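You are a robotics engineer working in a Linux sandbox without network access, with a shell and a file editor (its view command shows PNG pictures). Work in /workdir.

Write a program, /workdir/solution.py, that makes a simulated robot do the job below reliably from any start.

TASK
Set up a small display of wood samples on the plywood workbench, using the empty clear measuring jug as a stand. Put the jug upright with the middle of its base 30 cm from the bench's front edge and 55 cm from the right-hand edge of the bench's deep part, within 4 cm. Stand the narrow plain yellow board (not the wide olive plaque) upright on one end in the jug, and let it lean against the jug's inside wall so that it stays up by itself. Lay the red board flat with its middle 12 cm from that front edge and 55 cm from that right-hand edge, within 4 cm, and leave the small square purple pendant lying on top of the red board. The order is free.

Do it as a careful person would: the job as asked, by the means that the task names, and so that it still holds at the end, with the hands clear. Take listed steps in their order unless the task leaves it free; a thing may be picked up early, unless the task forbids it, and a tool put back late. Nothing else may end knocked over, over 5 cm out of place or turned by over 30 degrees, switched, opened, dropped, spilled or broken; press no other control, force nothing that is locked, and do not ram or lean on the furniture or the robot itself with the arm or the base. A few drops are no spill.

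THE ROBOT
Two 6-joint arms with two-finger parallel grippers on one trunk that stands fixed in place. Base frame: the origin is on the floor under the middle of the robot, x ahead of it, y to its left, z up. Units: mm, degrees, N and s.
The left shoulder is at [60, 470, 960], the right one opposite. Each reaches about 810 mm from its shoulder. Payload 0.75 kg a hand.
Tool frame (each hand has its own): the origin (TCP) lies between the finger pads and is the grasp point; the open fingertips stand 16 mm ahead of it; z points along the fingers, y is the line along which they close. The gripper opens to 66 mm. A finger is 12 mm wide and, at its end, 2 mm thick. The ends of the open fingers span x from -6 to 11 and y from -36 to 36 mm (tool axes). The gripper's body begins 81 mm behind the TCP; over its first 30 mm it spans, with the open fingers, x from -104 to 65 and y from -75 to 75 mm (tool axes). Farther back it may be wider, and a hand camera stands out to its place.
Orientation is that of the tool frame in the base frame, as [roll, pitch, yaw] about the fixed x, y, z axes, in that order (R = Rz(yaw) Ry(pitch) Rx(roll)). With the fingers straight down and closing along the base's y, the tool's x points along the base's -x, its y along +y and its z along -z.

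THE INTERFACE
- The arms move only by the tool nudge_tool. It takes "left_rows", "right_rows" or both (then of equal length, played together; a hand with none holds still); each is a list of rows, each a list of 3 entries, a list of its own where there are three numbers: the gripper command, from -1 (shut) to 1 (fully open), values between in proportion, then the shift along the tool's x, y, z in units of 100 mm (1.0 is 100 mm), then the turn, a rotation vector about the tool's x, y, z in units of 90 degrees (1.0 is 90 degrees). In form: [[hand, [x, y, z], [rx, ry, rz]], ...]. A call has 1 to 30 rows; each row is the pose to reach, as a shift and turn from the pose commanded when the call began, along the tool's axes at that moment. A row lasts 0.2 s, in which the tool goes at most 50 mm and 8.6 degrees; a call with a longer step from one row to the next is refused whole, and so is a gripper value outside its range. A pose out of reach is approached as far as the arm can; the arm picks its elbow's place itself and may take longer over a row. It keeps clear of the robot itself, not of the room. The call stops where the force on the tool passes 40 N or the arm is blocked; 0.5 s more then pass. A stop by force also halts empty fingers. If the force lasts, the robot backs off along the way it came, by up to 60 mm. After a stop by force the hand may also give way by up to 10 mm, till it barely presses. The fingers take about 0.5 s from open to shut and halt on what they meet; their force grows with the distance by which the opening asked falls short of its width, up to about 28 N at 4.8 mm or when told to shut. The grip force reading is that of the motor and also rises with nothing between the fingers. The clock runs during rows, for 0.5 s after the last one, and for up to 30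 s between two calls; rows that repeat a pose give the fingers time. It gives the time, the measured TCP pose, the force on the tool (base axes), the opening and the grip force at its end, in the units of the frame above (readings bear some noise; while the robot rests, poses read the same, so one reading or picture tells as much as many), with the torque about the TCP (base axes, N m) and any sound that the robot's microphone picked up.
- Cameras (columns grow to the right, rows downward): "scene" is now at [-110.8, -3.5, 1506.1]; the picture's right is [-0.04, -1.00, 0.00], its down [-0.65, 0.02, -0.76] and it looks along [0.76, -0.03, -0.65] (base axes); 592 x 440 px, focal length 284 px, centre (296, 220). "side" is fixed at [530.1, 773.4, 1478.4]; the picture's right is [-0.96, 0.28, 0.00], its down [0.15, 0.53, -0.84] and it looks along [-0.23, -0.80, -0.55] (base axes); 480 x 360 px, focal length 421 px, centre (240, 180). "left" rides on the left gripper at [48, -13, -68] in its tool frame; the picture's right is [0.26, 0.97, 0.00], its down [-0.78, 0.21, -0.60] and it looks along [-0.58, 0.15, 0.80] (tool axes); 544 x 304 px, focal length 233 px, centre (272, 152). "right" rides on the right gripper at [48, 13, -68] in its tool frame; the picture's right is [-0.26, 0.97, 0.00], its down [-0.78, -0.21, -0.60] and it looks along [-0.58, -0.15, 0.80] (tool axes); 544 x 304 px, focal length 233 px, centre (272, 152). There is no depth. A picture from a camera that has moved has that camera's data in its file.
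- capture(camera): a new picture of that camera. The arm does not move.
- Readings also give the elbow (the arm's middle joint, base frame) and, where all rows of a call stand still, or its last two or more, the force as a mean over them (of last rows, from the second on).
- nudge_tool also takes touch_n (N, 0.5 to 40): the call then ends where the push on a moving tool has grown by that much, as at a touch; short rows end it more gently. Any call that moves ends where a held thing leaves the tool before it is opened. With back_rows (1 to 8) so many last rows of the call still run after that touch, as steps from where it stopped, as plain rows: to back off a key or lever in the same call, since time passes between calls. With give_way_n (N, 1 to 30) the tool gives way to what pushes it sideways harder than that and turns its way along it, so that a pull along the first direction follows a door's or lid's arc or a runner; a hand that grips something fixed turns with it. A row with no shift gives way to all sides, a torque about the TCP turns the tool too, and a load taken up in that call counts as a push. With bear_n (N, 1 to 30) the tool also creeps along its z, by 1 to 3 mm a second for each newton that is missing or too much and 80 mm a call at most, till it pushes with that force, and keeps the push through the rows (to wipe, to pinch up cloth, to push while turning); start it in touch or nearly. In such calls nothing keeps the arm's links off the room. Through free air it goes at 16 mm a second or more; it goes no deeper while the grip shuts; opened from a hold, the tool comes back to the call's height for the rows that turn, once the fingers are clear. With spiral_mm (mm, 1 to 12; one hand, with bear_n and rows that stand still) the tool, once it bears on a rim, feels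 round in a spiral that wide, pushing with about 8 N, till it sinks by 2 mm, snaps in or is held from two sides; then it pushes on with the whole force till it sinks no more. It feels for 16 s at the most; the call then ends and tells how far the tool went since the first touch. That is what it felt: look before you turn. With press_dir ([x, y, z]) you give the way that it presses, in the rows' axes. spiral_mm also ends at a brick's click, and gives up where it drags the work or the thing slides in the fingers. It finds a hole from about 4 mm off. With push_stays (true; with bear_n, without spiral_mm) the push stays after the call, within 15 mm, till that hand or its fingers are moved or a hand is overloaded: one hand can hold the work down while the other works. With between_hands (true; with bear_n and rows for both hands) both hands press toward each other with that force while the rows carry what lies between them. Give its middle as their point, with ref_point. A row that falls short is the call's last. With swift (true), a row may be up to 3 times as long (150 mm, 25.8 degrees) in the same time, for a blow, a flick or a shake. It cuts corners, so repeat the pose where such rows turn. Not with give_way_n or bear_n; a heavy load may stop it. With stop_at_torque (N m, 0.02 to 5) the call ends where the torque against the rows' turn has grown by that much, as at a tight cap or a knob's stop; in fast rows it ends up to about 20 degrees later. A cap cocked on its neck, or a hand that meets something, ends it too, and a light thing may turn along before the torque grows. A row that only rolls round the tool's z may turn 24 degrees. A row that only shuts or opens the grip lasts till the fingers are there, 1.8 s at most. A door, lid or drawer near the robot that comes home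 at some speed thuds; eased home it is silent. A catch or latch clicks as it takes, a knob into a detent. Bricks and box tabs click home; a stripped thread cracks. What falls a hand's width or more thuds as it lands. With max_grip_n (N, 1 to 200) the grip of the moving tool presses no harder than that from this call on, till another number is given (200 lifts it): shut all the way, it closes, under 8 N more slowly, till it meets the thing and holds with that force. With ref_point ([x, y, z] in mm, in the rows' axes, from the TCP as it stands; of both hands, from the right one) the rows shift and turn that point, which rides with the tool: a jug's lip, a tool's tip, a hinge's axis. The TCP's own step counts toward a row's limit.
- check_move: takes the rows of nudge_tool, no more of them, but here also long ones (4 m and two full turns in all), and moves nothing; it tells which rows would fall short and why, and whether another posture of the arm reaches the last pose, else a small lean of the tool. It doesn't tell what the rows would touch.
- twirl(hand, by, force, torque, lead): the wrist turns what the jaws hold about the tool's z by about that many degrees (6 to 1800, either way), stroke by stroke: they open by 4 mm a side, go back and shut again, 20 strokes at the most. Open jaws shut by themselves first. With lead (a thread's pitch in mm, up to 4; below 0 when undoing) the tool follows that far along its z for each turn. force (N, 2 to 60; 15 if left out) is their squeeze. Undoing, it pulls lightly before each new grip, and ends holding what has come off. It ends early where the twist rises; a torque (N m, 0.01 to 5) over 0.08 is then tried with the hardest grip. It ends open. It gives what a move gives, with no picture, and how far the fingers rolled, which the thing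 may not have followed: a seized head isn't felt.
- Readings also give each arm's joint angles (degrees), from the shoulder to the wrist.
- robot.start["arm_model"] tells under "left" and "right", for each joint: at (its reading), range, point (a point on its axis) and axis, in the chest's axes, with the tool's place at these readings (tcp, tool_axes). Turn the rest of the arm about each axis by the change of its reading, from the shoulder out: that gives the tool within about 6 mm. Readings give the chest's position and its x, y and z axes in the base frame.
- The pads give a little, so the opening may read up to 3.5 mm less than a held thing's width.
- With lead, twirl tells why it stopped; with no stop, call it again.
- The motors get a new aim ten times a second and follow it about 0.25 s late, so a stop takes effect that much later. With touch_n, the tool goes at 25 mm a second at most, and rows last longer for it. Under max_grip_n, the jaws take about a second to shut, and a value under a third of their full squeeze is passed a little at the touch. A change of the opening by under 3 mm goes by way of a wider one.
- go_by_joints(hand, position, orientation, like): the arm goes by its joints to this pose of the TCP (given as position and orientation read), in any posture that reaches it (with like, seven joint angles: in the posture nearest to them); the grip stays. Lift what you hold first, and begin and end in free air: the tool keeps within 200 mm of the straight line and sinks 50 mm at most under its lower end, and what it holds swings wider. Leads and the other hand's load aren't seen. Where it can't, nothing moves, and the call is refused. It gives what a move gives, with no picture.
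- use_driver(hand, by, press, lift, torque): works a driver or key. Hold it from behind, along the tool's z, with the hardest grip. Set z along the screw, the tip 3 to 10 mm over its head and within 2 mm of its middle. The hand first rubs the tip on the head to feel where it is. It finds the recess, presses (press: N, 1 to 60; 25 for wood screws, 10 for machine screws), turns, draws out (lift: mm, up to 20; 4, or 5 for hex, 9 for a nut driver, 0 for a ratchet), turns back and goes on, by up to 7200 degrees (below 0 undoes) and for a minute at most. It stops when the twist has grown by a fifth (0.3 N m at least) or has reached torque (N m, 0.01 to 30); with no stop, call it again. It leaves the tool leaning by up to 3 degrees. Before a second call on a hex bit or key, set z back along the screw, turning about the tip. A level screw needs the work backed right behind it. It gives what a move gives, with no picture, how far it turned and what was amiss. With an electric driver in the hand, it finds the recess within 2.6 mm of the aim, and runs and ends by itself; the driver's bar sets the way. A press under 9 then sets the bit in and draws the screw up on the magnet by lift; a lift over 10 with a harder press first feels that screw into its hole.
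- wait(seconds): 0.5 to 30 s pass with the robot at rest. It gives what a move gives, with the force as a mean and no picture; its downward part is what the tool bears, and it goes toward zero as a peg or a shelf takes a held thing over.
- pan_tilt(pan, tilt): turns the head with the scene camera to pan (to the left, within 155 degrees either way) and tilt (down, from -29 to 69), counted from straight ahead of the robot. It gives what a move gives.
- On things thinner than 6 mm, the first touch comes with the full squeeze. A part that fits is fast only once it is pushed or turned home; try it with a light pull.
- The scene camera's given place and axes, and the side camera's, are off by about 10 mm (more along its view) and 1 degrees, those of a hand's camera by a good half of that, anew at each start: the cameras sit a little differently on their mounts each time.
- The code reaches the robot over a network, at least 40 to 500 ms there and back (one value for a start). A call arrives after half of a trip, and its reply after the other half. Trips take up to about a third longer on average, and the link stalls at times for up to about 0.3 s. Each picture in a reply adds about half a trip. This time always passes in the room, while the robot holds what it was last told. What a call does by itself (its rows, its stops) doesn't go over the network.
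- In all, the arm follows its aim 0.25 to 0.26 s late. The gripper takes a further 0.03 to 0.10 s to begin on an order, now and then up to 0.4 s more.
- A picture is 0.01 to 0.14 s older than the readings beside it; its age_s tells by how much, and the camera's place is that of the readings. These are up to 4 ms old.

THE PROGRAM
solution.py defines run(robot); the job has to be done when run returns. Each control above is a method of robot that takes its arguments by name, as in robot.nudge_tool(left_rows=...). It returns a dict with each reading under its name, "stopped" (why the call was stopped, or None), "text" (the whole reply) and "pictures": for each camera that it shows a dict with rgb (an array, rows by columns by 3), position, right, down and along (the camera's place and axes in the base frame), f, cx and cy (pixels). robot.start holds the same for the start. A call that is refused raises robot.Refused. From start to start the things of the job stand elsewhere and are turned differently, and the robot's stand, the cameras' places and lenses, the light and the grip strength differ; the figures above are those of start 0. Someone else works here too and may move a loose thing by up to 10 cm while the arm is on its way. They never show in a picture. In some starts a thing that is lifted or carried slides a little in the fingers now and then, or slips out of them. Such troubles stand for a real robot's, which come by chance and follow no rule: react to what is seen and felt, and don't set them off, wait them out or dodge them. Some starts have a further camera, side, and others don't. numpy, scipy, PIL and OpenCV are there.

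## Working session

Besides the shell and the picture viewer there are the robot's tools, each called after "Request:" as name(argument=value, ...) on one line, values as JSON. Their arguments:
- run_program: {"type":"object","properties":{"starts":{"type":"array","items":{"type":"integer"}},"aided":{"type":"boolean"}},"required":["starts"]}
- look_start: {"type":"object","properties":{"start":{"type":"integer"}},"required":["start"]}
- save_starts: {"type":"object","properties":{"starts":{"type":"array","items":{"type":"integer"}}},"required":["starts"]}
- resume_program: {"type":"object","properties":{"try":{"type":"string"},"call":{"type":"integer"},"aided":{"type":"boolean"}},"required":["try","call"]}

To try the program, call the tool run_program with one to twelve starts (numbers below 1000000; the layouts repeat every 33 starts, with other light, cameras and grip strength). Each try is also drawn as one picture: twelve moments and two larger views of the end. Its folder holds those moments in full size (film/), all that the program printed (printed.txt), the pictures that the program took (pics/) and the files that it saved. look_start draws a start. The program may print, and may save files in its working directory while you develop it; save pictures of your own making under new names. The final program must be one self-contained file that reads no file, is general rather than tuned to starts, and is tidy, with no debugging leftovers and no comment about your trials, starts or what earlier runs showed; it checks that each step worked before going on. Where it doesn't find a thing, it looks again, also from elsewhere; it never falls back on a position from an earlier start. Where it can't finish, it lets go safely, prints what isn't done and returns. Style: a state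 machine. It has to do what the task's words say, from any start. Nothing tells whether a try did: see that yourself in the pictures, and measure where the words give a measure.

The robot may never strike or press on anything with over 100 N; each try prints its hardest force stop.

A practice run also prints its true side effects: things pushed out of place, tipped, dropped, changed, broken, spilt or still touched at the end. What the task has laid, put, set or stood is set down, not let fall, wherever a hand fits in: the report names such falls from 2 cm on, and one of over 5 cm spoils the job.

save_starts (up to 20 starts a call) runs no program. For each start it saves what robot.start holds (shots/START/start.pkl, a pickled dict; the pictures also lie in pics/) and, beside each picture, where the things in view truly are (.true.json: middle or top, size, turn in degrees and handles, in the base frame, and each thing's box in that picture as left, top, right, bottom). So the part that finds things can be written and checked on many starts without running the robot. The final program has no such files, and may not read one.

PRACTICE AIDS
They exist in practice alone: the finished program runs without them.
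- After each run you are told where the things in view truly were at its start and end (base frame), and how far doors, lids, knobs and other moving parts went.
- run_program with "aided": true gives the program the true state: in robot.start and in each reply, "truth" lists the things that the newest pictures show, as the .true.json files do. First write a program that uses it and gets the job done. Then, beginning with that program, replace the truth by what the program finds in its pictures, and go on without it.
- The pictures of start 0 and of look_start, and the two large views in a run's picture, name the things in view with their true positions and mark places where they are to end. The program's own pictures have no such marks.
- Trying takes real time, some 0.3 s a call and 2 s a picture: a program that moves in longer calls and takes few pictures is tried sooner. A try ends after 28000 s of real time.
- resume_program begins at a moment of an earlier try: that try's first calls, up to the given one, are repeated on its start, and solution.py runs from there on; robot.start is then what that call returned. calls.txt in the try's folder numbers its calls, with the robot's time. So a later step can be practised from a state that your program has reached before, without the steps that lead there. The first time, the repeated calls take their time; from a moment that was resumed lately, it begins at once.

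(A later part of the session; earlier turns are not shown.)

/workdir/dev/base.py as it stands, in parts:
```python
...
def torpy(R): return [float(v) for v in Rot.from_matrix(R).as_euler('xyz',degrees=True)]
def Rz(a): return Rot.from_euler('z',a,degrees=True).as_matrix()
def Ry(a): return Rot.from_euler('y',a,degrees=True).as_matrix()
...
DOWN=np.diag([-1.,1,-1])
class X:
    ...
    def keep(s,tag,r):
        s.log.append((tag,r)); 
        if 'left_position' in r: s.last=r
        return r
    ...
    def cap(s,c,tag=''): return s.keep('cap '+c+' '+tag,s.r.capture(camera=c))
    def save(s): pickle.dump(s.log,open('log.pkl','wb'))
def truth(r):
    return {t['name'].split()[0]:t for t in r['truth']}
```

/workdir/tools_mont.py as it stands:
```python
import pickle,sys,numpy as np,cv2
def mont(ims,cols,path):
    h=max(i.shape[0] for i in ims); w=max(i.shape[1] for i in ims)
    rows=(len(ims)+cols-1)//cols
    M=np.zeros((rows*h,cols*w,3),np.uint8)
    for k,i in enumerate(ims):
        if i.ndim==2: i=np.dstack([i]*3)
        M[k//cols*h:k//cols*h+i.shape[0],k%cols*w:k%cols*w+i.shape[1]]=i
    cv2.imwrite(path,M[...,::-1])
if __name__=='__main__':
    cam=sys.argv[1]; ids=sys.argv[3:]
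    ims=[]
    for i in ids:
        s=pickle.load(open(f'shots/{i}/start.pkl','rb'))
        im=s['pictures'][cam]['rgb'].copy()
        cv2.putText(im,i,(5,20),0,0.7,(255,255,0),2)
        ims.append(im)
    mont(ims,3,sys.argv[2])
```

View /workdir/v/a.png

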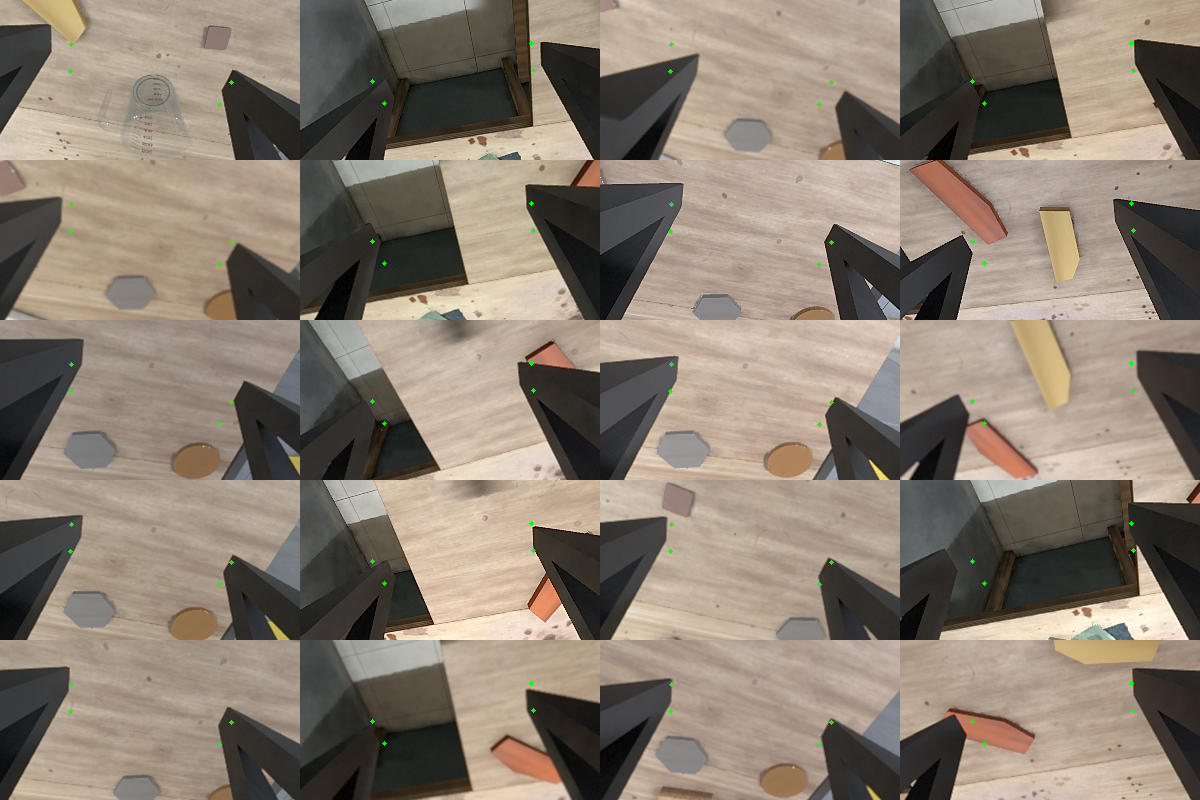

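```bash
cd /workdir; cat > dev/fing.py <<'E'
import sys,cv2,numpy as np,pickle
from scipy.optimize import least_squares
from scipy.spatial.transform import Rotation as Rot
from scipy.ndimage import map_coordinates
sys.path.insert(0,'/workdir')
from tools_mont import mont
np.set_printoptions(precision=2,suppress=True,linewidth=200)
def nominal(h):
    s=1 if h=='left' else -1
    return np.array([47.7,-12.7*s,-67.8]),np.array([[0.2562*s,0.9666,0],[-0.7755,0.2055*s,-0.5969],[-0.577,0.1529*s,0.8023]])
def proj(P,h,m):
    p,A=nominal(h); A=Rot.from_rotvec(m[3:],degrees=True).as_matrix()@A
    q=(P-p-m[:3])@A.T; return np.array([271.5,151.5])+232.8*q[:,:2]/q[:,2:]
def poly(M,s): return M*np.array([1,s,1])
M0=np.array([[19,46,-15],[10.5,34.5,16],[10.5,33.5,16],[-1,33.5,16],[-13,33.5,-15.]])
def samples(M,h,m):
    U=[];N=[];I=[]
    for s in (1,-1):
        u=proj(poly(M,s),h,m); cen=u[[0,1,4]].mean(0)
        for k,(a,b,n) in enumerate([(0,1,14),(2,3,6),(3,4,14)]):
            t=np.linspace(.15,.85,n) if k==1 else np.linspace(.05,.95,n)
            d=u[b]-u[a]; nn=np.array([d[1],-d[0]])/np.linalg.norm(d)
            if nn@((u[a]+u[b])/2-cen)<0: nn=-nn
            U.append(u[a]+t[:,None]*d); N.append(np.tile(nn,(n,1)))
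    return np.vstack(U),np.vstack(N)
def measure(g,U,N,r):
    s=np.arange(-r,r+.01,.5); pts=U[:,None]+s[None,:,None]*N[:,None]
    pr=map_coordinates(g,[pts[...,1],pts[...,0]],order=1,mode='nearest')
    d=pr[:,2:]-pr[:,:-2]; k=d[:,1:-1].argmax(1)+1; i=np.arange(len(U))
    a,b,c=d[i,k-1],d[i,k],d[i,k+1]; off=np.clip(.5*(a-c)/np.minimum(a-2*b+c,-1e-6),-1,1)
    return U+N*(s[k+1]+off*.5)[:,None], b>10
data=[]
for i in range(20):
  st=pickle.load(open(f'shots/{i}/start.pkl','rb'))
  for h in ('left','right'):
    if h=='right' and st['right_position'][1]<-300: continue
    g=cv2.GaussianBlur(st['pictures'][h]['rgb'][...,0].astype(np.float32),(0,0),.7)
    gb=cv2.GaussianBlur(np.minimum(g,110),(0,0),2)
    best=None
    for dz in (-12,-6,0,6,12):
        m=np.r_[nominal(h)[1][2]*dz,0,0,0]; U,N=samples(M0,h,m)
        sh=np.stack(np.meshgrid(np.arange(-40,41,2),np.arange(-40,41,2)),-1).reshape(-1,1,2)
        f=lambda q: gb[np.clip(q[...,1].astype(int),0,303),np.clip(q[...,0].astype(int),0,543)]
        sc=(f(U+4*N+sh)-f(U-4*N+sh)).mean(1); k=sc.argmax()
        if best is None or sc[k]>best[0]: best=(sc[k],m,U+sh[k])
    m=least_squares(lambda x:(samples(M0,h,np.r_[x,0,0,0])[0]-best[2]).ravel(),best[1][:3]).x
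    data.append([i,h,g,np.r_[m,0,0,0],st[h+'_width']])
M=M0.copy()
def unpack(x):
    M=M0.copy(); M[0,:2]=x[:2]; M[1,:2]=x[2:4]; M[2,0]=x[2]; M[3,0]=x[4]; M[4,:2]=x[5:7]; M[2:4,1]=x[7]; M[1:4,2]=16
    return M
x=np.r_[M0[0,:2],M0[1,:2],M0[3,0],M0[4,:2],33.5]
for r in (14,10,6,4,3):
    obs=[measure(d[2],*samples(M,d[1],d[3]),r) for d in data]
    def res(z):
        M=unpack(z); out=[]
        for j,d in enumerate(data):
            m=z[8+6*j:14+6*j]; U,N=samples(M,d[1],m)
            e=((U-obs[j][0])*N).sum(1)*obs[j][1]
            out+= [np.sign(e)*np.sqrt(np.log1p((e/(r/6))**2)),m[:3]/5*.5,m[3:]/.4*.5]
        return np.concatenate(out)
    z=least_squares(res,np.r_[x,np.concatenate([d[3] for d in data])],max_nfev=15).x
    x=z[:8]; M=unpack(x)
    for j,d in enumerate(data): d[3]=z[8+6*j:14+6*j]
print(M)
for j,d in enumerate(data):
    U,N=samples(M,d[1],d[3]); e=((U-obs[j][0])*N).sum(1)[obs[j][1]]
    print(d[0],d[1],d[3],d[4],len(e),np.median(abs(e)).round(2))
A=np.array([d[3] for d in data]); print(A.mean(0),A.std(0))
E
time python3 dev/fing.py
```

```text
[[ 16.65  47.55 -15.  ]
 [ 10.16  34.92  16.  ]
 [ 10.16  32.68  16.  ]
 [  0.58  32.68  16.  ]
 [-10.45  35.66 -15.  ]]
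0 left [-3.88  6.03  7.12  0.19  0.37 -0.09] 66.2 68 0.11
1 left [ 8.82 -8.27 -3.35  0.12  0.83  0.76] 66.0 66 0.09
2 left [ 0.1   1.49  8.28  0.47 -0.21  0.89] 65.9 67 0.09
3 left [-1.09 -1.67 -8.47 -0.06 -0.15  0.49] 65.9 68 0.06
3 right [ 2.7   6.18 -4.84  0.09  0.15  0.5 ] 66.0 63 0.08
4 left [-4.5  -1.43 -3.52  0.01  0.69 -0.03] 65.9 67 0.06
5 left [ 1.66 -1.84 -1.7  -0.08 -0.28  0.55] 66.0 68 0.08
5 right [-4.32 -0.25  7.41 -0.39 -0.07  0.31] 65.8 67 0.13
6 left [ 2.61 -1.68 -6.38 -0.39  0.1   0.74] 66.1 68 0.06
7 left [ 1.95  1.85  0.06 -0.18 -0.24  0.29] 66.0 68 0.07
8 left [-0.25  1.87 -3.89  0.1  -0.25 -0.16] 66.0 68 0.06
9 left [ 2.63  0.98 -0.78 -0.21  0.23  0.23] 66.2 67 0.09
9 right [-5.15  1.73  7.33 -0.3   0.46 -0.14] 65.9 64 0.09
10 left [ 4.22 -2.52 -3.79 -0.04  0.19 -0.15] 65.8 68 0.06
10 right [ 6.45  3.7  -2.92 -0.06  0.48 -0.16] 65.9 66 0.05
11 left [ 0.85  0.44 -1.68  0.44  0.42 -0.78] 65.9 67 0.06
12 left [-1.19 -0.65  5.6  -0.18  0.6  -0.26] 65.7 68 0.1
12 right [ 2.36  1.47  2.12 -0.1   0.74  0.  ] 66.1 63 0.08
13 left [-2.45 -5.47  0.44  0.11 -0.03  0.66] 65.9 68 0.07
14 left [-5.22 -1.32  5.88  0.05  0.63 -0.38] 66.0 68 0.09
15 left [ 1.71  3.28  5.28  0.18  0.01 -0.21] 66.0 68 0.12
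16 left [-3.06 -2.78  4.65  0.71 -0.06 -0.03] 65.8 68 0.1
17 left [ 0.97  3.98  2.92  0.11  0.29 -0.75] 66.0 67 0.1
17 right [-0.87  0.7  -7.69 -0.58  0.03 -0.2 ] 66.0 68 0.08
18 left [-8.34  1.77  6.93  0.08  0.24  0.87] 66.4 68 0.08
18 right [ 1.81 -0.46  5.02 -0.57  0.65 -0.01] 65.8 65 0.07
19 left [ 1.51  0.28 -1.33  0.32  0.13 -0.18] 66.2 68 0.1
[ 0.    0.27  0.69 -0.01  0.22  0.1 ] [3.73 3.09 5.02 0.29 0.33 0.45]
real	1m54.956s
user	1m57.422s
sys	0m1.948s
```

```bash
cd /workdir; cat > dev/kin.py <<'E'
SH={'left':np.array([60,470,960.]),'right':np.array([60,-470,960.])}
SG={'left':-1,'right':1}
LIM=np.array([[-175,175],[-104,70],[2,178],[-175,175],[-105,126],[-175,175.]])
def fk(h,q):
    s=SG[h]; R1=Rz(s*q[0]); e=SH[h]+R1@Ry(q[1])@[60,0,300]; R3=R1@Ry(q[1]+q[2]); w=e+R3[:,2]*300
    R=R3@Rz(s*q[3])@Ry(q[4])@Rz(s*q[5]); return w+200*R[:,2],R
def ik(h,p,R,flip=False):
    s=SG[h]; w=np.array(p)-200*R[:,2]-SH[h]; a1=np.degrees(np.arctan2(w[1],w[0])); r=np.hypot(w[0],w[1]); d=np.hypot(r,w[2])
    L=np.hypot(60,300); o=np.degrees(np.arctan2(60,300))
    if d>L+300-.5: return None
    b=np.degrees(np.arccos((d*d-L*L-300**2)/(2*L*300))); g=np.degrees(np.arccos((d*d+L*L-300**2)/(2*L*d)))
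    q2=np.degrees(np.arctan2(r,w[2]))-g-o; q3=b+o
    W=(Rz(a1)@Ry(q2+q3)).T@R
    a4,q5,a6=Rot.from_matrix(W).as_euler('ZYZ',degrees=True)
    if flip: a4,q5,a6=(a4+360)%360-180,-q5,(a6+360)%360-180
    return np.array([s*a1,q2,q3,s*a4,q5,s*a6])
def q_of(r,h): return np.array(r[h+'_joint angles'])[[0,1,3,4,5,6]]
def ok(q,m=5): return q is not None and (q>LIM[:,0]+m).all() and (q<LIM[:,1]-m).all()
E
cat > dev/e2.py <<'E'
def run(robot):
    x=X(robot); rng=np.random.default_rng(1)
    T=truth(robot.start)
    cmd={}
    def jmove(h,q1):
        p0,R0=cmd[h]; q0=ik(h,p0,R0)
        n=2
        while True:
            P=[fk(h,q0+(q1-q0)*k/n) for k in range(n+1)]
            if all(np.linalg.norm(a[0]-b[0])<45 and np.degrees(Rot.from_matrix(a[1].T@b[1]).magnitude())<8 for a,b in zip(P,P[1:])): break
            n+=1
        P=P[1:]
        while P:
            part,P=P[:30],P[30:]; p0,R0=cmd[h]
            rows=[[1.,list(map(float,R0.T@(p-p0)/100)),list(map(float,Rot.from_matrix(R0.T@R).as_rotvec(degrees=True)/90))] for p,R in part]
            r=robot.nudge_tool(**{h+'_rows':rows}); cmd[h]=part[-1]
            x.keep(('move',h,ik(h,*cmd[h])),r)
            if r['stopped']: print('STOP',r['text'])
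    try:
        for h in ('right','left'):
            home=fk(h,np.array([0,-19,91,0,108,0.]))
            r=x.keep(('gbj',h,ik(h,*home)),robot.go_by_joints(hand=h,position=list(map(float,home[0])),orientation=torpy(home[1])))
            print(r['text'][:60], q_of(r,h)); cmd[h]=home
        for h in ('right','left'):
            n=0
            for it in range(3000):
                t=T[rng.choice(['red','yellow'])]; c=np.array(t['centre'])
                az=np.degrees(np.arctan2(*(c-SH[h])[1::-1]))
                tilt=rng.choice([0,0,rng.uniform(0,50)]); 
                R=Rz(az+rng.uniform(-30,30))@Ry(-tilt)@Rz(rng.uniform(-150,150) if tilt<15 else rng.uniform(-30,30))@DOWN
                d=R@np.array([-0.32,0,0.95]); cam=c-d*rng.uniform(220,320)
                p=cam-R@[48,0,-68]
                q=ik(h,p,R)
                if not ok(q,10) or q[2]<30 or p[2]<1060 or p[0]<230 or abs(q[3])>80: continue
                jmove(h,q); x.cap(h)
                x.keep(('wait',h,q),robot.wait(seconds=1.0))
                for k in range(3):
                    p0,R0=cmd[h]; jmove(h,ik(h,p0+rng.normal(0,3,3),R0))
                n+=1
                if n>=14: break
            jmove(h,np.array([0,-19,91,0,108,0.]))
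        for pan,tilt in ((0,48),(-20,45),(10,50)):
            x.keep('pt',robot.pan_tilt(pan=pan,tilt=tilt)); x.cap('scene')
    finally: x.save()
E
cat dev/base.py dev/kin.py dev/e2.py > solution.py
```

```text
(no output)
```

Request:
run_program(starts=[0,1,11], aided=true)

```text
start 0: the program ran to its end; ended at 228 s after 178 calls; force stops 0; side effects: none; picture: runs/003_start0/film.png
truly, at the start (base frame, mm): measuring jug middle [480.0, 256.0, 962.0], turned -90.0 degrees; workbench top [590.0, 263.0, 900.0], turned -90.0 degrees; yellow hardwood offcut middle [343.0, 71.0, 909.0], turned 56.0 degrees; red hardwood offcut middle [350.0, -268.0, 908.0], turned -154.0 degrees; purple pendant blank middle [349.0, 345.0, 904.0], turned -126.0 degrees
truly, at the end (base frame, mm): measuring jug middle [480.0, 256.0, 962.0], turned -90.0 degrees; workbench top [590.0, 263.0, 900.0], turned -90.0 degrees; yellow hardwood offcut middle [343.0, 71.0, 909.0], turned 56.0 degrees; red hardwood offcut middle [350.0, -268.0, 908.0], turned -154.0 degrees; purple pendant blank middle [349.0, 345.0, 904.0], turned -126.0 degrees; blue six-sided coaster middle [565.0, 630.0, 905.0], turned -75.0 degrees
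time: 0.9
left_position: [285.2, 210.8, 1212.5]
left_orienta [ 0.000e+00 -1.910e+01  9.080e+01  1.000e-01  1.082e+02  1.000e-01]
time: 2.6
left_position: [308.7, 469.2, 1151.4]
left_orienta [ 2.000e-01 -1.760e+01  9.070e+01  0.000e+00  1.082e+02  1.000e-01]

start 1: the program ran to its end; ended at 247 s after 178 calls; force stops 0; side effects: none; picture: runs/003_start1/film.png
truly, at the start (base frame, mm): measuring jug middle [480.0, 156.0, 962.0], turned -90.0 degrees; workbench top [590.0, 163.0, 900.0], turned -90.0 degrees; yellow hardwood offcut middle [350.0, -115.0, 909.0], turned -179.0 degrees; red hardwood offcut middle [566.0, -252.0, 908.0], turned 47.0 degrees; purple pendant blank middle [382.0, 263.0, 904.0], turned 164.0 degrees; blue six-sided coaster middle [565.0, 530.0, 905.0], turned -75.0 degrees; round amber coaster middle [555.0, 735.0, 905.0], turned -20.0 degrees
truly, at the end (base frame, mm): measuring jug middle [480.0, 156.0, 962.0], turned -90.0 degrees; workbench top [590.0, 163.0, 900.0], turned -90.0 degrees; yellow hardwood offcut middle [350.0, -115.0, 909.0], turned -179.0 degrees; red hardwood offcut middle [566.0, -252.0, 908.0], turned 47.0 degrees; purple pendant blank middle [382.0, 263.0, 904.0], turned 164.0 degrees; blue six-sided coaster middle [565.0, 530.0, 905.0], turned -75.0 degrees; round amber coaster middle [555.0, 735.0, 905.0], turned -20.0 degrees
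time: 1.0
left_position: [300.3, 470.6, 1158.3]
left_orienta [ 0.000e+00 -1.910e+01  9.090e+01 -1.000e-01  1.082e+02  2.000e-01]
time: 2.0
left_position: [302.8, 470.6, 1157.0]
left_orienta [-2.000e-01 -1.920e+01  9.090e+01  0.000e+00  1.082e+02 -1.000e-01]

start 11: the program ran to its end; ended at 264 s after 178 calls; force stops 0; side effects: none; picture: runs/003_start11/film.png
truly, at the start (base frame, mm): measuring jug middle [480.0, 156.0, 962.0], turned -90.0 degrees; workbench top [590.0, 163.0, 900.0], turned -90.0 degrees; yellow hardwood offcut middle [328.0, -79.0, 909.0], turned 48.0 degrees; red hardwood offcut middle [448.0, -259.0, 908.0], turned -172.0 degrees; purple pendant blank middle [355.0, 222.0, 904.0], turned 56.0 degrees; blue six-sided coaster middle [565.0, 530.0, 905.0], turned -75.0 degrees; round amber coaster middle [555.0, 735.0, 905.0], turned -20.0 degrees
truly, at the end (base frame, mm): measuring jug middle [480.0, 156.0, 962.0], turned -90.0 degrees; workbench top [590.0, 163.0, 900.0], turned -90.0 degrees; yellow hardwood offcut middle [328.0, -79.0, 909.0], turned 48.0 degrees; red hardwood offcut middle [448.0, -259.0, 908.0], turned -172.0 degrees; purple pendant blank middle [355.0, 222.0, 904.0], turned 56.0 degrees; blue six-sided coaster middle [565.0, 530.0, 905.0], turned -75.0 degrees; round amber coaster middle [555.0, 735.0, 905.0], turned -20.0 degrees
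time: 1.1
left_position: [300.3, 470.1, 1158.0]
left_orienta [ 0.000e+00 -1.900e+01  9.090e+01  1.000e-01  1.083e+02  0.000e+00]
time: 2.2
left_position: [303.0, 470.0, 1156.8]
left_orienta [ 1.000e-01 -1.910e+01  9.090e+01 -1.000e-01  1.082e+02  1.000e-01]
```

```bash
cd /workdir; cat > dev/an1.py <<'E'
import sys; 
exec(open('dev/base.py').read()); exec(open('dev/kin.py').read())
np.set_printoptions(precision=1,suppress=True,linewidth=200)
L=pickle.load(open('runs/003_start0/log.pkl','rb'))
prev={}
n=0
for tag,r in L:
    if isinstance(tag,tuple):
        k,h,q=tag
        qm=q_of(r,h); p,R=fk(h,qm)
        if n<42: print(k,h[0],'%.1f'%r['time'],'dq',q-prev.get(h,q),'err',qm-q,'perr',np.array(r[h+'_position'])-fk(h,q)[0],'fkchk',np.array(r[h+'_position'])-p,'F',r[h+'_force'])
        n+=1
        prev[h]=q
E
python3 dev/an1.py
```

```text
gbj r 0.9 dq [0. 0. 0. 0. 0. 0.] err [ 0.  -0.1 -0.2  0.1  0.2  0.1] perr [-1.1  0.5  1.3] fkchk [-0.4  0.2 -0.1] F [0.4, 0.2, 7.7]
gbj l 2.6 dq [0. 0. 0. 0. 0. 0.] err [ 0.2  1.4 -0.3  0.   0.2  0.1] perr [ 4.3 -0.8 -4.5] fkchk [-0.3  0.1  0. ] F [11.9, -1.2, 11.3]
move r 7.0 dq [  30.2   20.6   -6.4    0.   -14.1 -117.9] err [-0.   0.   0.9  0.1 -0.1  0.7] perr [-2.8 -1.2 -5.1] fkchk [-0.4 -0.1  0.1] F [-12.4, -7.7, -6.8]
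wait r 8.8 dq [ 0. -0. -0.  0.  0.  0.] err [-0.   0.1  0.7  0.1 -0.1  0.4] perr [-2.  -0.8 -5.1] fkchk [-0.4 -0.1 -0.3] F [-10.9, -5.9, -5.3]
move r 9.7 dq [-0.3  0.1 -0.4  0.   0.4 -0.3] err [ 0.1  0.3  0.8  0.1 -0.3  0.2] perr [-1.6  0.4 -5.1] fkchk [-0.5 -0.1  0.7] F [-13.2, -7.6, -9.8]
move r 10.7 dq [ 0.   0.3 -0.4  0.   0.1  0. ] err [ 0.1  0.1  0.9  0.1 -0.4  0.2] perr [-1.5 -0.2 -5.3] fkchk [ 0.  -0.2  0.2] F [-14.1, -8.1, -10.1]
move r 11.7 dq [-0.4  0.1  0.   0.  -0.1 -0.4] err [ 0.1  0.1  0.8  0.1 -0.3  0.3] perr [-1.9  0.2 -4.8] fkchk [-0.4 -0.1  0.3] F [-11.1, -5.5, -5.6]
move r 16.6 dq [  9.2  -6.5   9.9   0.   -3.4 173.5] err [-0.2  2.  -0.3  0.1  0.3 -0.6] perr [  3.    1.2 -10.4] fkchk [-0.3 -0.4  0.1] F [14.5, 9.6, 6.5]
wait r 18.3 dq [-0.  0. -0. -0. -0.  0.] err [-0.2  2.  -0.2  0.1  0.3 -0.5] perr [  2.6   1.1 -10.6] fkchk [-0.4 -0.3  0.5] F [12.1, 9.4, 6.2]
move r 19.3 dq [ 0.1 -0.1  0.3 -0.  -0.2  0.1] err [-0.2  2.  -0.4  0.1  0.5 -0.5] perr [ 2.9  0.9 -9.8] fkchk [ 0.1 -0.4 -0.2] F [13.9, 10.4, 6.6]
move r 20.3 dq [-0.   0.9  0.5  0.  -1.4 -0. ] err [-0.2  1.  -0.4  0.1  0.3 -0.4] perr [ 1.6  0.5 -4.4] fkchk [-0.3 -0.2 -0.2] F [6.9, 5.5, 6.3]
move r 21.3 dq [ 0.5 -0.9  1.2 -0.  -0.4  0.5] err [-0.2  1.9 -0.3  0.1  0.4 -0.5] perr [ 2.6  0.8 -9.4] fkchk [-0.2 -0.3  0.2] F [11.9, 9.4, 6.6]
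move r 25.7 dq [  -9.     4.3   -6.7    0.     2.4 -157.1] err [ 0.2  0.3  0.7 -0.2  0.1  0.3] perr [-2.6 -0.6 -4.9] fkchk [-0.6  0.1  0.1] F [-13.2, -6.6, -8.2]
wait r 27.4 dq [-0. -0. -0.  0.  0.  0.] err [ 0.2  0.3  0.6 -0.2  0.1  0.1] perr [-2.2 -0.5 -4.6] fkchk [-0.5  0.1 -0.1] F [-10.2, -5.0, -6.5]
move r 28.4 dq [-0.4  0.2 -0.8  0.   0.5 -0.4] err [ 0.1  0.3  0.5 -0.2  0.1 -0.2] perr [-1.9 -1.1 -4.6] fkchk [-0.6  0.   0.1] F [-13.6, -7.0, -8.5]
move r 29.4 dq [ 0.6 -0.3  0.3  0.  -0.1  0.6] err [-0.2  0.6  0.2 -0.2  0.2 -0.4] perr [ 0.3 -1.4 -4.1] fkchk [-0.3  0.3  0.6] F [-5.4, -4.6, -4.3]
move r 30.4 dq [ 0.2 -0.7  0.8  0.  -0.1  0.2] err [-0.2  1.3 -0.1 -0.1  0.3 -0.5] perr [ 1.8 -0.5 -7.4] fkchk [-0.3 -0.2  0. ] F [11.4, 5.8, 6.1]
move r 34.4 dq [  5.4 -34.9  30.1   1.5 -16.3 125.6] err [-0.4  0.9 -0.   0.2  0.2 -0.6] perr [ 1.4 -0.2 -3.8] fkchk [-0.3 -0.3  0.1] F [9.3, 4.3, 9.0]
wait r 36.1 dq [ 0. -0.  0. -0. -0.  0.] err [-0.2  0.8  0.1 -0.   0.2 -0.3] perr [ 1.  -0.4 -4. ] fkchk [-0.2 -0.4  0.2] F [8.1, 4.1, 7.0]
move r 37.1 dq [-1.  -0.7  0.4  0.4  0.3 -1. ] err [ 0.4  0.9 -0.1 -0.4 -0.1  0.4] perr [ 1.3  1.3 -3.4] fkchk [-0.4 -0.2 -0.2] F [7.8, 8.1, 8.1]
move r 38.1 dq [ 0.9  0.1 -0.1 -0.3  0.1  0.9] err [-0.2  0.8  0.2 -0.1 -0.1 -0.2] perr [ 1.5  0.1 -4.1] fkchk [-0.4 -0.2  0.3] F [8.7, 4.1, 5.7]
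move r 39.1 dq [-0.  -1.1  0.1 -0.   1.   0. ] err [-0.   0.9  0.1 -0.  -0.2 -0.1] perr [ 2.   0.8 -4. ] fkchk [-0.3 -0.5  0. ] F [8.5, 5.3, 5.0]
move r 42.9 dq [  -6.4   38.1  -34.5   -1.5   17.5 -130.5] err [-0.1 -0.1  1.1  0.1 -0.4  0.1] perr [-2.7 -1.2 -4.7] fkchk [-0.8 -0.   0.4] F [-13.5, -6.9, -10.9]
wait r 44.6 dq [ 0. -0. -0.  0.  0.  0.] err [-0.1  0.   1.   0.1 -0.3  0. ] perr [-2.2 -1.1 -4.4] fkchk [-0.4 -0.   0.8] F [-12.6, -5.6, -8.9]
move r 45.6 dq [-0.5 -0.1  1.   0.  -0.9 -0.5] err [-0.1  0.1 -0.   0.1  0.   0.1] perr [-0.4 -0.3 -0.4] fkchk [-0.8 -0.1  0.2] F [2.3, 2.5, 7.7]
move r 46.5 dq [-0.4  0.8 -0.6  0.  -0.2 -0.4] err [0.  0.1 0.6 0.1 0.  0.2] perr [-2.3 -0.4 -3.4] fkchk [-0.4 -0.1  0.2] F [-10.5, -3.6, -3.8]
move r 47.5 dq [-0.1  0.  -0.5  0.   0.5 -0.1] err [ 0.1  0.1  1.   0.1 -0.5  0.1] perr [-2.1 -0.3 -5.8] fkchk [-0.5 -0.1  0.5] F [-10.8, -5.6, -8.7]
move r 51.4 dq [  9.2  -8.3   6.8  -0.    1.5 137.1] err [-0.3  1.6 -0.1  0.1 -0.1 -0.5] perr [ 4.   0.9 -8.6] fkchk [-0.2 -0.4  0.2] F [12.9, 9.5, 6.7]
wait r 53.0 dq [ 0. -0. -0.  0.  0. -0.] err [-0.3  1.6 -0.1  0.1 -0.1 -0.3] perr [ 3.6  0.9 -8.6] fkchk [-0.6 -0.4  0.2] F [10.1, 6.6, 3.4]
move r 54.0 dq [-1.2  0.7 -0.1 -0.  -0.7 -1.2] err [-0.1  0.9  0.1  0.1  0.2  0.1] perr [ 0.6  0.1 -5. ] fkchk [-0.3 -0.3  0.6] F [3.8, 4.0, 5.0]
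move r 55.0 dq [-0.5 -0.   0.3  0.  -0.3 -0.5] err [-0.   0.9 -0.2  0.1  0.3  0.1] perr [ 1.   0.5 -3.5] fkchk [-0.3 -0.6  0.6] F [6.2, 4.6, 7.7]
move r 56.0 dq [ 0.3  0.   0.2 -0.  -0.2  0.3] err [-0.4  0.9 -0.3  0.1  0.3 -0.2] perr [ 2.2 -0.6 -2.8] fkchk [-0.4 -0.3  0.6] F [5.5, 3.6, 6.9]
move r 58.2 dq [ 2.8  5.1 -1.3 -0.  -3.8 62.7] err [-0.2  0.   0.9  0.1  0.  -0.8] perr [-2.4 -3.4 -4.4] fkchk [-0.3 -0.7  0.6] F [-10.1, -9.0, -5.9]
wait r 59.9 dq [ 0.  0.  0. -0.  0.  0.] err [-0.2  0.   0.8  0.1 -0.1 -0.7] perr [-2.1 -2.9 -4.1] fkchk [-0.6 -0.7  0.4] F [-7.7, -6.5, -3.5]
move r 60.9 dq [ 0.2  0.2  0.1  0.  -0.2  0.2] err [-0.2  0.1  0.8  0.1  0.1 -0.6] perr [-1.7 -2.6 -3.7] fkchk [-0.1 -0.2  0.7] F [-7.1, -7.3, -2.9]
move r 61.9 dq [ 0.2  0.1 -0.2 -0.   0.2  0.2] err [-0.3  0.   0.9  0.1 -0.1 -0.7] perr [-1.3 -3.2 -4.5] fkchk [-0.3 -0.2  0.3] F [-10.8, -9.5, -8.3]
move r 62.8 dq [ 0.7 -0.2  0.6  0.  -0.4  0.7] err [-0.3  0.2  0.3  0.1  0.2 -0.7] perr [-0.2 -2.3 -2.8] fkchk [-0.1 -0.4  0.2] F [-3.4, -3.4, 1.1]
move r 66.0 dq [ 30.    6.1 -10.   -9.  -20.6 -65.3] err [-0.   0.2  0.9  0.3  0.5  0.3] perr [-1.5 -4.1 -7.8] fkchk [ 0.1 -0.7  0.3] F [-4.7, -14.6, -7.5]
wait r 67.7 dq [-0.  0. -0. -0.  0. -0.] err [-0.   0.2  0.8  0.3  0.4  0. ] perr [-1.6 -3.1 -7.5] fkchk [-0.1 -0.3 -0.2] F [-5.2, -13.6, -5.8]
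move r 68.7 dq [ 0.   1.3 -1.7  0.   0.5 -0.1] err [-0.1  0.3  0.8  0.2 -0.1 -0.1] perr [-1.1 -1.8 -7.3] fkchk [-0.4 -0.6  0.8] F [-5.7, -16.7, -9.3]
move r 69.7 dq [ 0.2 -0.2  0.3 -0.1 -0.1  0.3] err [-0.3  0.5  0.4  0.3  0.1 -0.4] perr [ 0.8 -1.2 -6.9] fkchk [-0.3 -0.4  0.5] F [-2.1, -6.7, -2.1]
move r 70.7 dq [-0.   0.  -0.1  0.   0.1 -0.1] err [-0.2  0.5  0.5  0.3 -0.  -0.3] perr [ 0.4 -1.3 -7.4] fkchk [-0.4 -0.6  0.5] F [-1.6, -11.0, -6.3]
```

```bash
cd /workdir; cat > dev/an2.py <<'E'
import sys; 
exec(open('dev/base.py').read()); exec(open('dev/kin.py').read())
np.set_printoptions(precision=2,suppress=True,linewidth=200)
for st in (0,1,11):
  L=pickle.load(open(f'runs/003_start{st}/log.pkl','rb'))
  prev={}; D={'left':[],'right':[]}
  for tag,r in L:
    if isinstance(tag,tuple):
        k,h,q=tag
        if k=='move': 
            p,R=fk(h,q); w=p-200*R[:,2]; e=SH[h]+Rz(SG[h]*q[0])@Ry(q[1])@[60,0,300]
            D[h].append(np.r_[q-prev[h],q_of(r,h)-q,np.hypot(*(w-SH[h])[:2])/500,np.sin(np.radians(q[1]+q[2]))])
        prev[h]=q
  for h,d in D.items():
    d=np.array(d); print(st,h,'r range',d[:,12].min().round(2),d[:,12].max().round(2))
    for j in range(6):
        o=[]
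        for s in (1,-1):
            m=d[:,j]*s>2.5
            if m.sum()<3: continue
            e=d[m,6+j]; 
            if j in(1,2):
                x=d[m,12] if j==1 else d[m,13]; c=np.polyfit(x-1,e,1); o.append(f'{s:+d}: n{m.sum()} mean {e.mean():.2f} at1 {c[1]:.2f} slope {c[0]:.2f} sd {np.std(e-np.polyval(c,x-1)):.2f}')
            else: o.append(f'{s:+d}: {e.mean():.2f} sd {e.std():.2f}')
        print('   j',j,*o,sep=' | ')
E
python3 dev/an2.py
```

```text
0 left r range 0.49 1.02
   j | 0 | +1: -0.28 sd 0.22 | -1: 0.20 sd 0.10
   j | 1 | +1: n8 mean 0.19 at1 0.36 slope 4.54 sd 0.30 | -1: n6 mean 2.26 at1 2.77 slope 2.28 sd 0.14
   j | 2 | +1: n12 mean -0.33 at1 -1.08 slope -15.75 sd 0.35 | -1: n15 mean 1.16 at1 1.21 slope 0.65 sd 0.55
   j | 3
   j | 4 | +1: -0.41 sd 0.35 | -1: 0.22 sd 0.37
   j | 5 | +1: -0.37 sd 0.15 | -1: 0.23 sd 0.08
0 right r range 0.32 0.98
   j | 0 | +1: -0.18 sd 0.11 | -1: 0.18 sd 0.19
   j | 1 | +1: n8 mean 0.14 at1 0.58 slope 1.94 sd 0.11 | -1: n6 mean 1.64 at1 2.74 slope 2.61 sd 0.19
   j | 2 | +1: n7 mean -0.14 at1 -0.18 slope -4.53 sd 0.18 | -1: n7 mean 0.88 at1 0.95 slope 16.12 sd 0.14
   j | 3 | +1: -0.35 sd 0.14 | -1: 0.24 sd 0.07
   j | 4 | +1: -0.31 sd 0.12 | -1: 0.20 sd 0.18
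   j | 5 | +1: -0.54 sd 0.11 | -1: 0.38 sd 0.29
1 left r range 0.49 1.03
   j | 0 | +1: -0.16 sd 0.11 | -1: 0.23 sd 0.14
   j | 1 | +1: n5 mean 0.59 at1 0.56 slope -3.69 sd 0.34 | -1: n7 mean 2.45 at1 3.25 slope 4.27 sd 0.20
   j | 2 | +1: n11 mean -0.30 at1 -0.18 slope 6.42 sd 0.30 | -1: n12 mean 0.38 at1 0.04 slope -8.27 sd 0.64
   j | 3 | +1: -0.29 sd 0.16 | -1: 0.32 sd 0.24
   j | 4 | +1: 0.07 sd 0.16 | -1: 0.67 sd 0.44
   j | 5 | +1: -0.38 sd 0.26 | -1: 0.42 sd 0.14
1 right r range 0.41 0.93
   j | 0 | +1: -0.20 sd 0.14 | -1: 0.21 sd 0.15
   j | 1 | +1: n7 mean 0.27 at1 0.43 slope 1.07 sd 0.19 | -1: n4 mean 1.86 at1 2.84 slope 2.42 sd 0.19
   j | 2 | +1: n6 mean -0.36 at1 -0.53 slope -12.98 sd 0.21 | -1: n6 mean 0.79 at1 1.21 slope 11.47 sd 0.39
   j | 3 | -1: 0.20 sd 0.08
   j | 4 | +1: -0.30 sd 0.31 | -1: 0.56 sd 0.18
   j | 5 | +1: -0.30 sd 0.15 | -1: 0.26 sd 0.14
11 left r range 0.49 0.98
   j | 0 | +1: -0.20 sd 0.14 | -1: 0.17 sd 0.07
   j | 1 | +1: n8 mean 0.21 at1 0.31 slope 1.43 sd 0.16 | -1: n7 mean 2.29 at1 2.60 slope 1.42 sd 0.23
   j | 2 | +1: n9 mean -0.20 at1 -0.07 slope 9.42 sd 0.33 | -1: n8 mean 1.07 at1 1.03 slope -1.79 sd 0.31
   j | 3 | +1: -0.36 sd 0.24 | -1: 0.20 sd 0.20
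   j | 4 | +1: -0.36 sd 0.32 | -1: 0.14 sd 0.19
   j | 5 | +1: -0.43 sd 0.14 | -1: 0.29 sd 0.19
11 right r range 0.49 0.95
   j | 0 | +1: -0.27 sd 0.09 | -1: 0.27 sd 0.16
   j | 1 | +1: n8 mean 0.33 at1 0.45 slope 1.15 sd 0.14 | -1: n7 mean 2.22 at1 2.88 slope 2.86 sd 0.04
   j | 2 | +1: n8 mean -0.25 at1 -0.08 slope 6.22 sd 0.15 | -1: n7 mean 0.72 at1 0.61 slope -2.19 sd 0.22
   j | 3
   j | 4 | +1: -0.19 sd 0.18 | -1: 0.23 sd 0.13
   j | 5 | +1: -0.50 sd 0.14 | -1: 0.33 sd 0.10
```

```bash
cd /workdir; cat > dev/vis.py <<'E'
import cv2, numpy as np, pickle, sys
from scipy.optimize import least_squares
from scipy.ndimage import map_coordinates
sys.path.insert(0,'/workdir')
from tools_mont import mont
np.set_printoptions(precision=2,suppress=True,linewidth=200)
def rv(v): return Rot.from_rotvec(v,degrees=True).as_matrix()
def nominal(h):
    s=1 if h=='left' else -1
    return np.array([47.7,-12.7*s,-67.8]),np.array([[0.2562*s,0.9666,0],[-0.7755,0.2055*s,-0.5969],[-0.577,0.1529*s,0.8023]])
class Cam:
    def __init__(s,p,A,f,c): s.p,s.A,s.f,s.c=np.array(p,float),np.array(A,float),f,np.array(c,float)
    def proj(s,P):
        q=(P-s.p)@s.A.T; return s.c+s.f*q[...,:2]/np.maximum(q[...,2:],1)
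    def ground(s,u,z):
        u=np.asarray(u,float); d=np.concatenate([(u-s.c)/s.f,np.ones(u.shape[:-1]+(1,))],-1)@s.A
        return s.p+d*((z-s.p[2])/d[...,2:])
def cam_of(pic): return Cam(pic['position'],[pic['right'],pic['down'],pic['along']],pic['f'],[pic['cx']-.5,pic['cy']-.5])
def handcam(h,p,R,m):
    p0,A=nominal(h); return Cam(p+R@(p0+m[:3]),rv(m[3:])@A@R.T,232.8,[271.5,151.5])
FM=np.array([[16.65,47.55,-15],[10.16,34.92,16],[10.16,32.68,16],[.58,32.68,16],[-10.45,35.66,-15]])
def fsamples(h,m):
    U=[];N=[]; c=handcam(h,np.zeros(3),np.eye(3),m)
    for s in (1,-1):
        u=c.proj(FM*[1,s,1]); cen=u[[0,1,4]].mean(0)
        for k,(a,b,n) in enumerate([(0,1,14),(2,3,6),(3,4,14)]):
            t=np.linspace(.15,.85,n) if k==1 else np.linspace(.05,.95,n)
            d=u[b]-u[a]; nn=np.array([d[1],-d[0]])/np.linalg.norm(d)
            if nn@((u[a]+u[b])/2-cen)<0: nn=-nn
            U.append(u[a]+t[:,None]*d); N.append(np.tile(nn,(n,1)))
    return np.vstack(U),np.vstack(N)
def measure(g,U,N,r,th):
    s=np.arange(-r-1,r+1.01,.5); pts=U[:,None]+s[None,:,None]*N[:,None]
    pr=map_coordinates(g,[pts[...,1],pts[...,0]],order=1,mode='nearest')
    d=pr[:,2:]-pr[:,:-2]; k=d[:,1:-1].argmax(1)+1; i=np.arange(len(U))
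    a,b,c=d[i,k-1],d[i,k],d[i,k+1]; off=np.clip(.5*(a-c)/np.minimum(a-2*b+c,-1e-6),-1,1)
    return U+N*(s[k+1]+off*.5)[:,None], b>th
def mount(h,imgs):
    g=cv2.GaussianBlur(np.median([i[...,0] for i in imgs],0).astype(np.float32),(0,0),.7)
    gb=cv2.GaussianBlur(np.minimum(g,110),(0,0),2); best=None
    for dz in (-12,-6,0,6,12):
        m=np.r_[nominal(h)[1][2]*dz,0,0,0]; U,N=fsamples(h,m)
        sh=np.stack(np.meshgrid(np.arange(-40,41,2),np.arange(-40,41,2)),-1).reshape(-1,1,2)
        f=lambda q: gb[np.clip(q[...,1].astype(int),0,303),np.clip(q[...,0].astype(int),0,543)]
        sc=(f(U+4*N+sh)-f(U-4*N+sh)).mean(1); k=sc.argmax()
        if best is None or sc[k]>best[0]: best=(sc[k],m,U+sh[k])
    m=np.r_[least_squares(lambda x:(fsamples(h,np.r_[x,0,0,0])[0]-best[2]).ravel(),best[1][:3]).x,0,0,0]
    for r in (8,4,3):
        U,N=fsamples(h,m); O,okk=measure(g,U,N,r,8)
        m=least_squares(lambda m:np.r_[((fsamples(h,m)[0]-O)*N).sum(1)[okk],m[:3]/5*.5,m[3:]/.4*.5],m,loss='cauchy',f_scale=r/6).x
    return m
def score(rgb,kind):
    I=cv2.GaussianBlur(rgb.astype(np.float32),(0,0),.7)+3; r,g,b=I[...,0],I[...,1],I[...,2]
    if kind=='red': return (r-g)/(r+g)
    if kind=='yellow': return (g-b)/(g+b)
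    if kind=='purple': return (r+b-2*g)/(r+b+2*g)*2-.15*np.log(g)
def sil(poly,H,eye,n=14):
    "silhouette samples of a prism (object frame; counter-clockwise polygon): edge index, t, z; sign"
    k=len(poly); d=np.roll(poly,-1,0)-poly; nr=np.c_[d[:,1],-d[:,0]]; vis=((eye[:2]-poly)*nr).sum(1)>0
    out=[]
    for i in range(k):
        m=max(3,int(np.linalg.norm(d[i])/5))
        for t in np.linspace(.1,.9,m): out.append((i,t,0 if vis[i] else H))
    return np.array(out)
def pts(poly,S):
    i=S[:,0].astype(int); d=np.roll(poly,-1,0)-poly
    return np.c_[poly[i]+S[:,1:2]*d[i],S[:,2]],np.c_[d[i],np.zeros(len(i))]
def shape(kind,x):
    if kind=='red': L,W=90,30;  return np.array([[L,-W],[L,W],[x[0],W],[-L,x[1]],[-L,-W]],float)
    if kind=='yellow': L,W=80,28; return np.array([[L,-W],[L,x[1]],[x[0],W],[-L,W],[-L,-W]],float)
E
cat > dev/an3.py <<'E'
exec(open('dev/base.py').read()); exec(open('dev/kin.py').read()); exec(open('dev/vis.py').read())
L=pickle.load(open('runs/002_start0/log.pkl','rb'))
ims=[]
for tag,r in L:
    if tag.startswith('cap') and ('red' in tag or 'yellow' in tag or 'purple' in tag):
        h=tag.split()[1]; kind=tag.split()[2]; pic=r['pictures'][h]; c=cam_of(pic); t=truth(r)[kind]
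        g=np.stack(np.meshgrid(np.arange(-130,130,.5),np.arange(70,-70,-.5)),-1)
        P=np.concatenate([g,np.zeros(g.shape[:2]+(1,))],-1)@Rz(t['yaw']).T+np.r_[t['centre'][:2],t['foot_top_z'][1]]
        u=c.proj(P).astype(np.float32); ims.append(cv2.remap(pic['rgb'],u[...,0],u[...,1],cv2.INTER_LINEAR))
mont([ims[i] for i in (0,1,4,5,8,9)],3,'v/a.png')
E
python3 dev/an3.py
```

```text
(no output)
```

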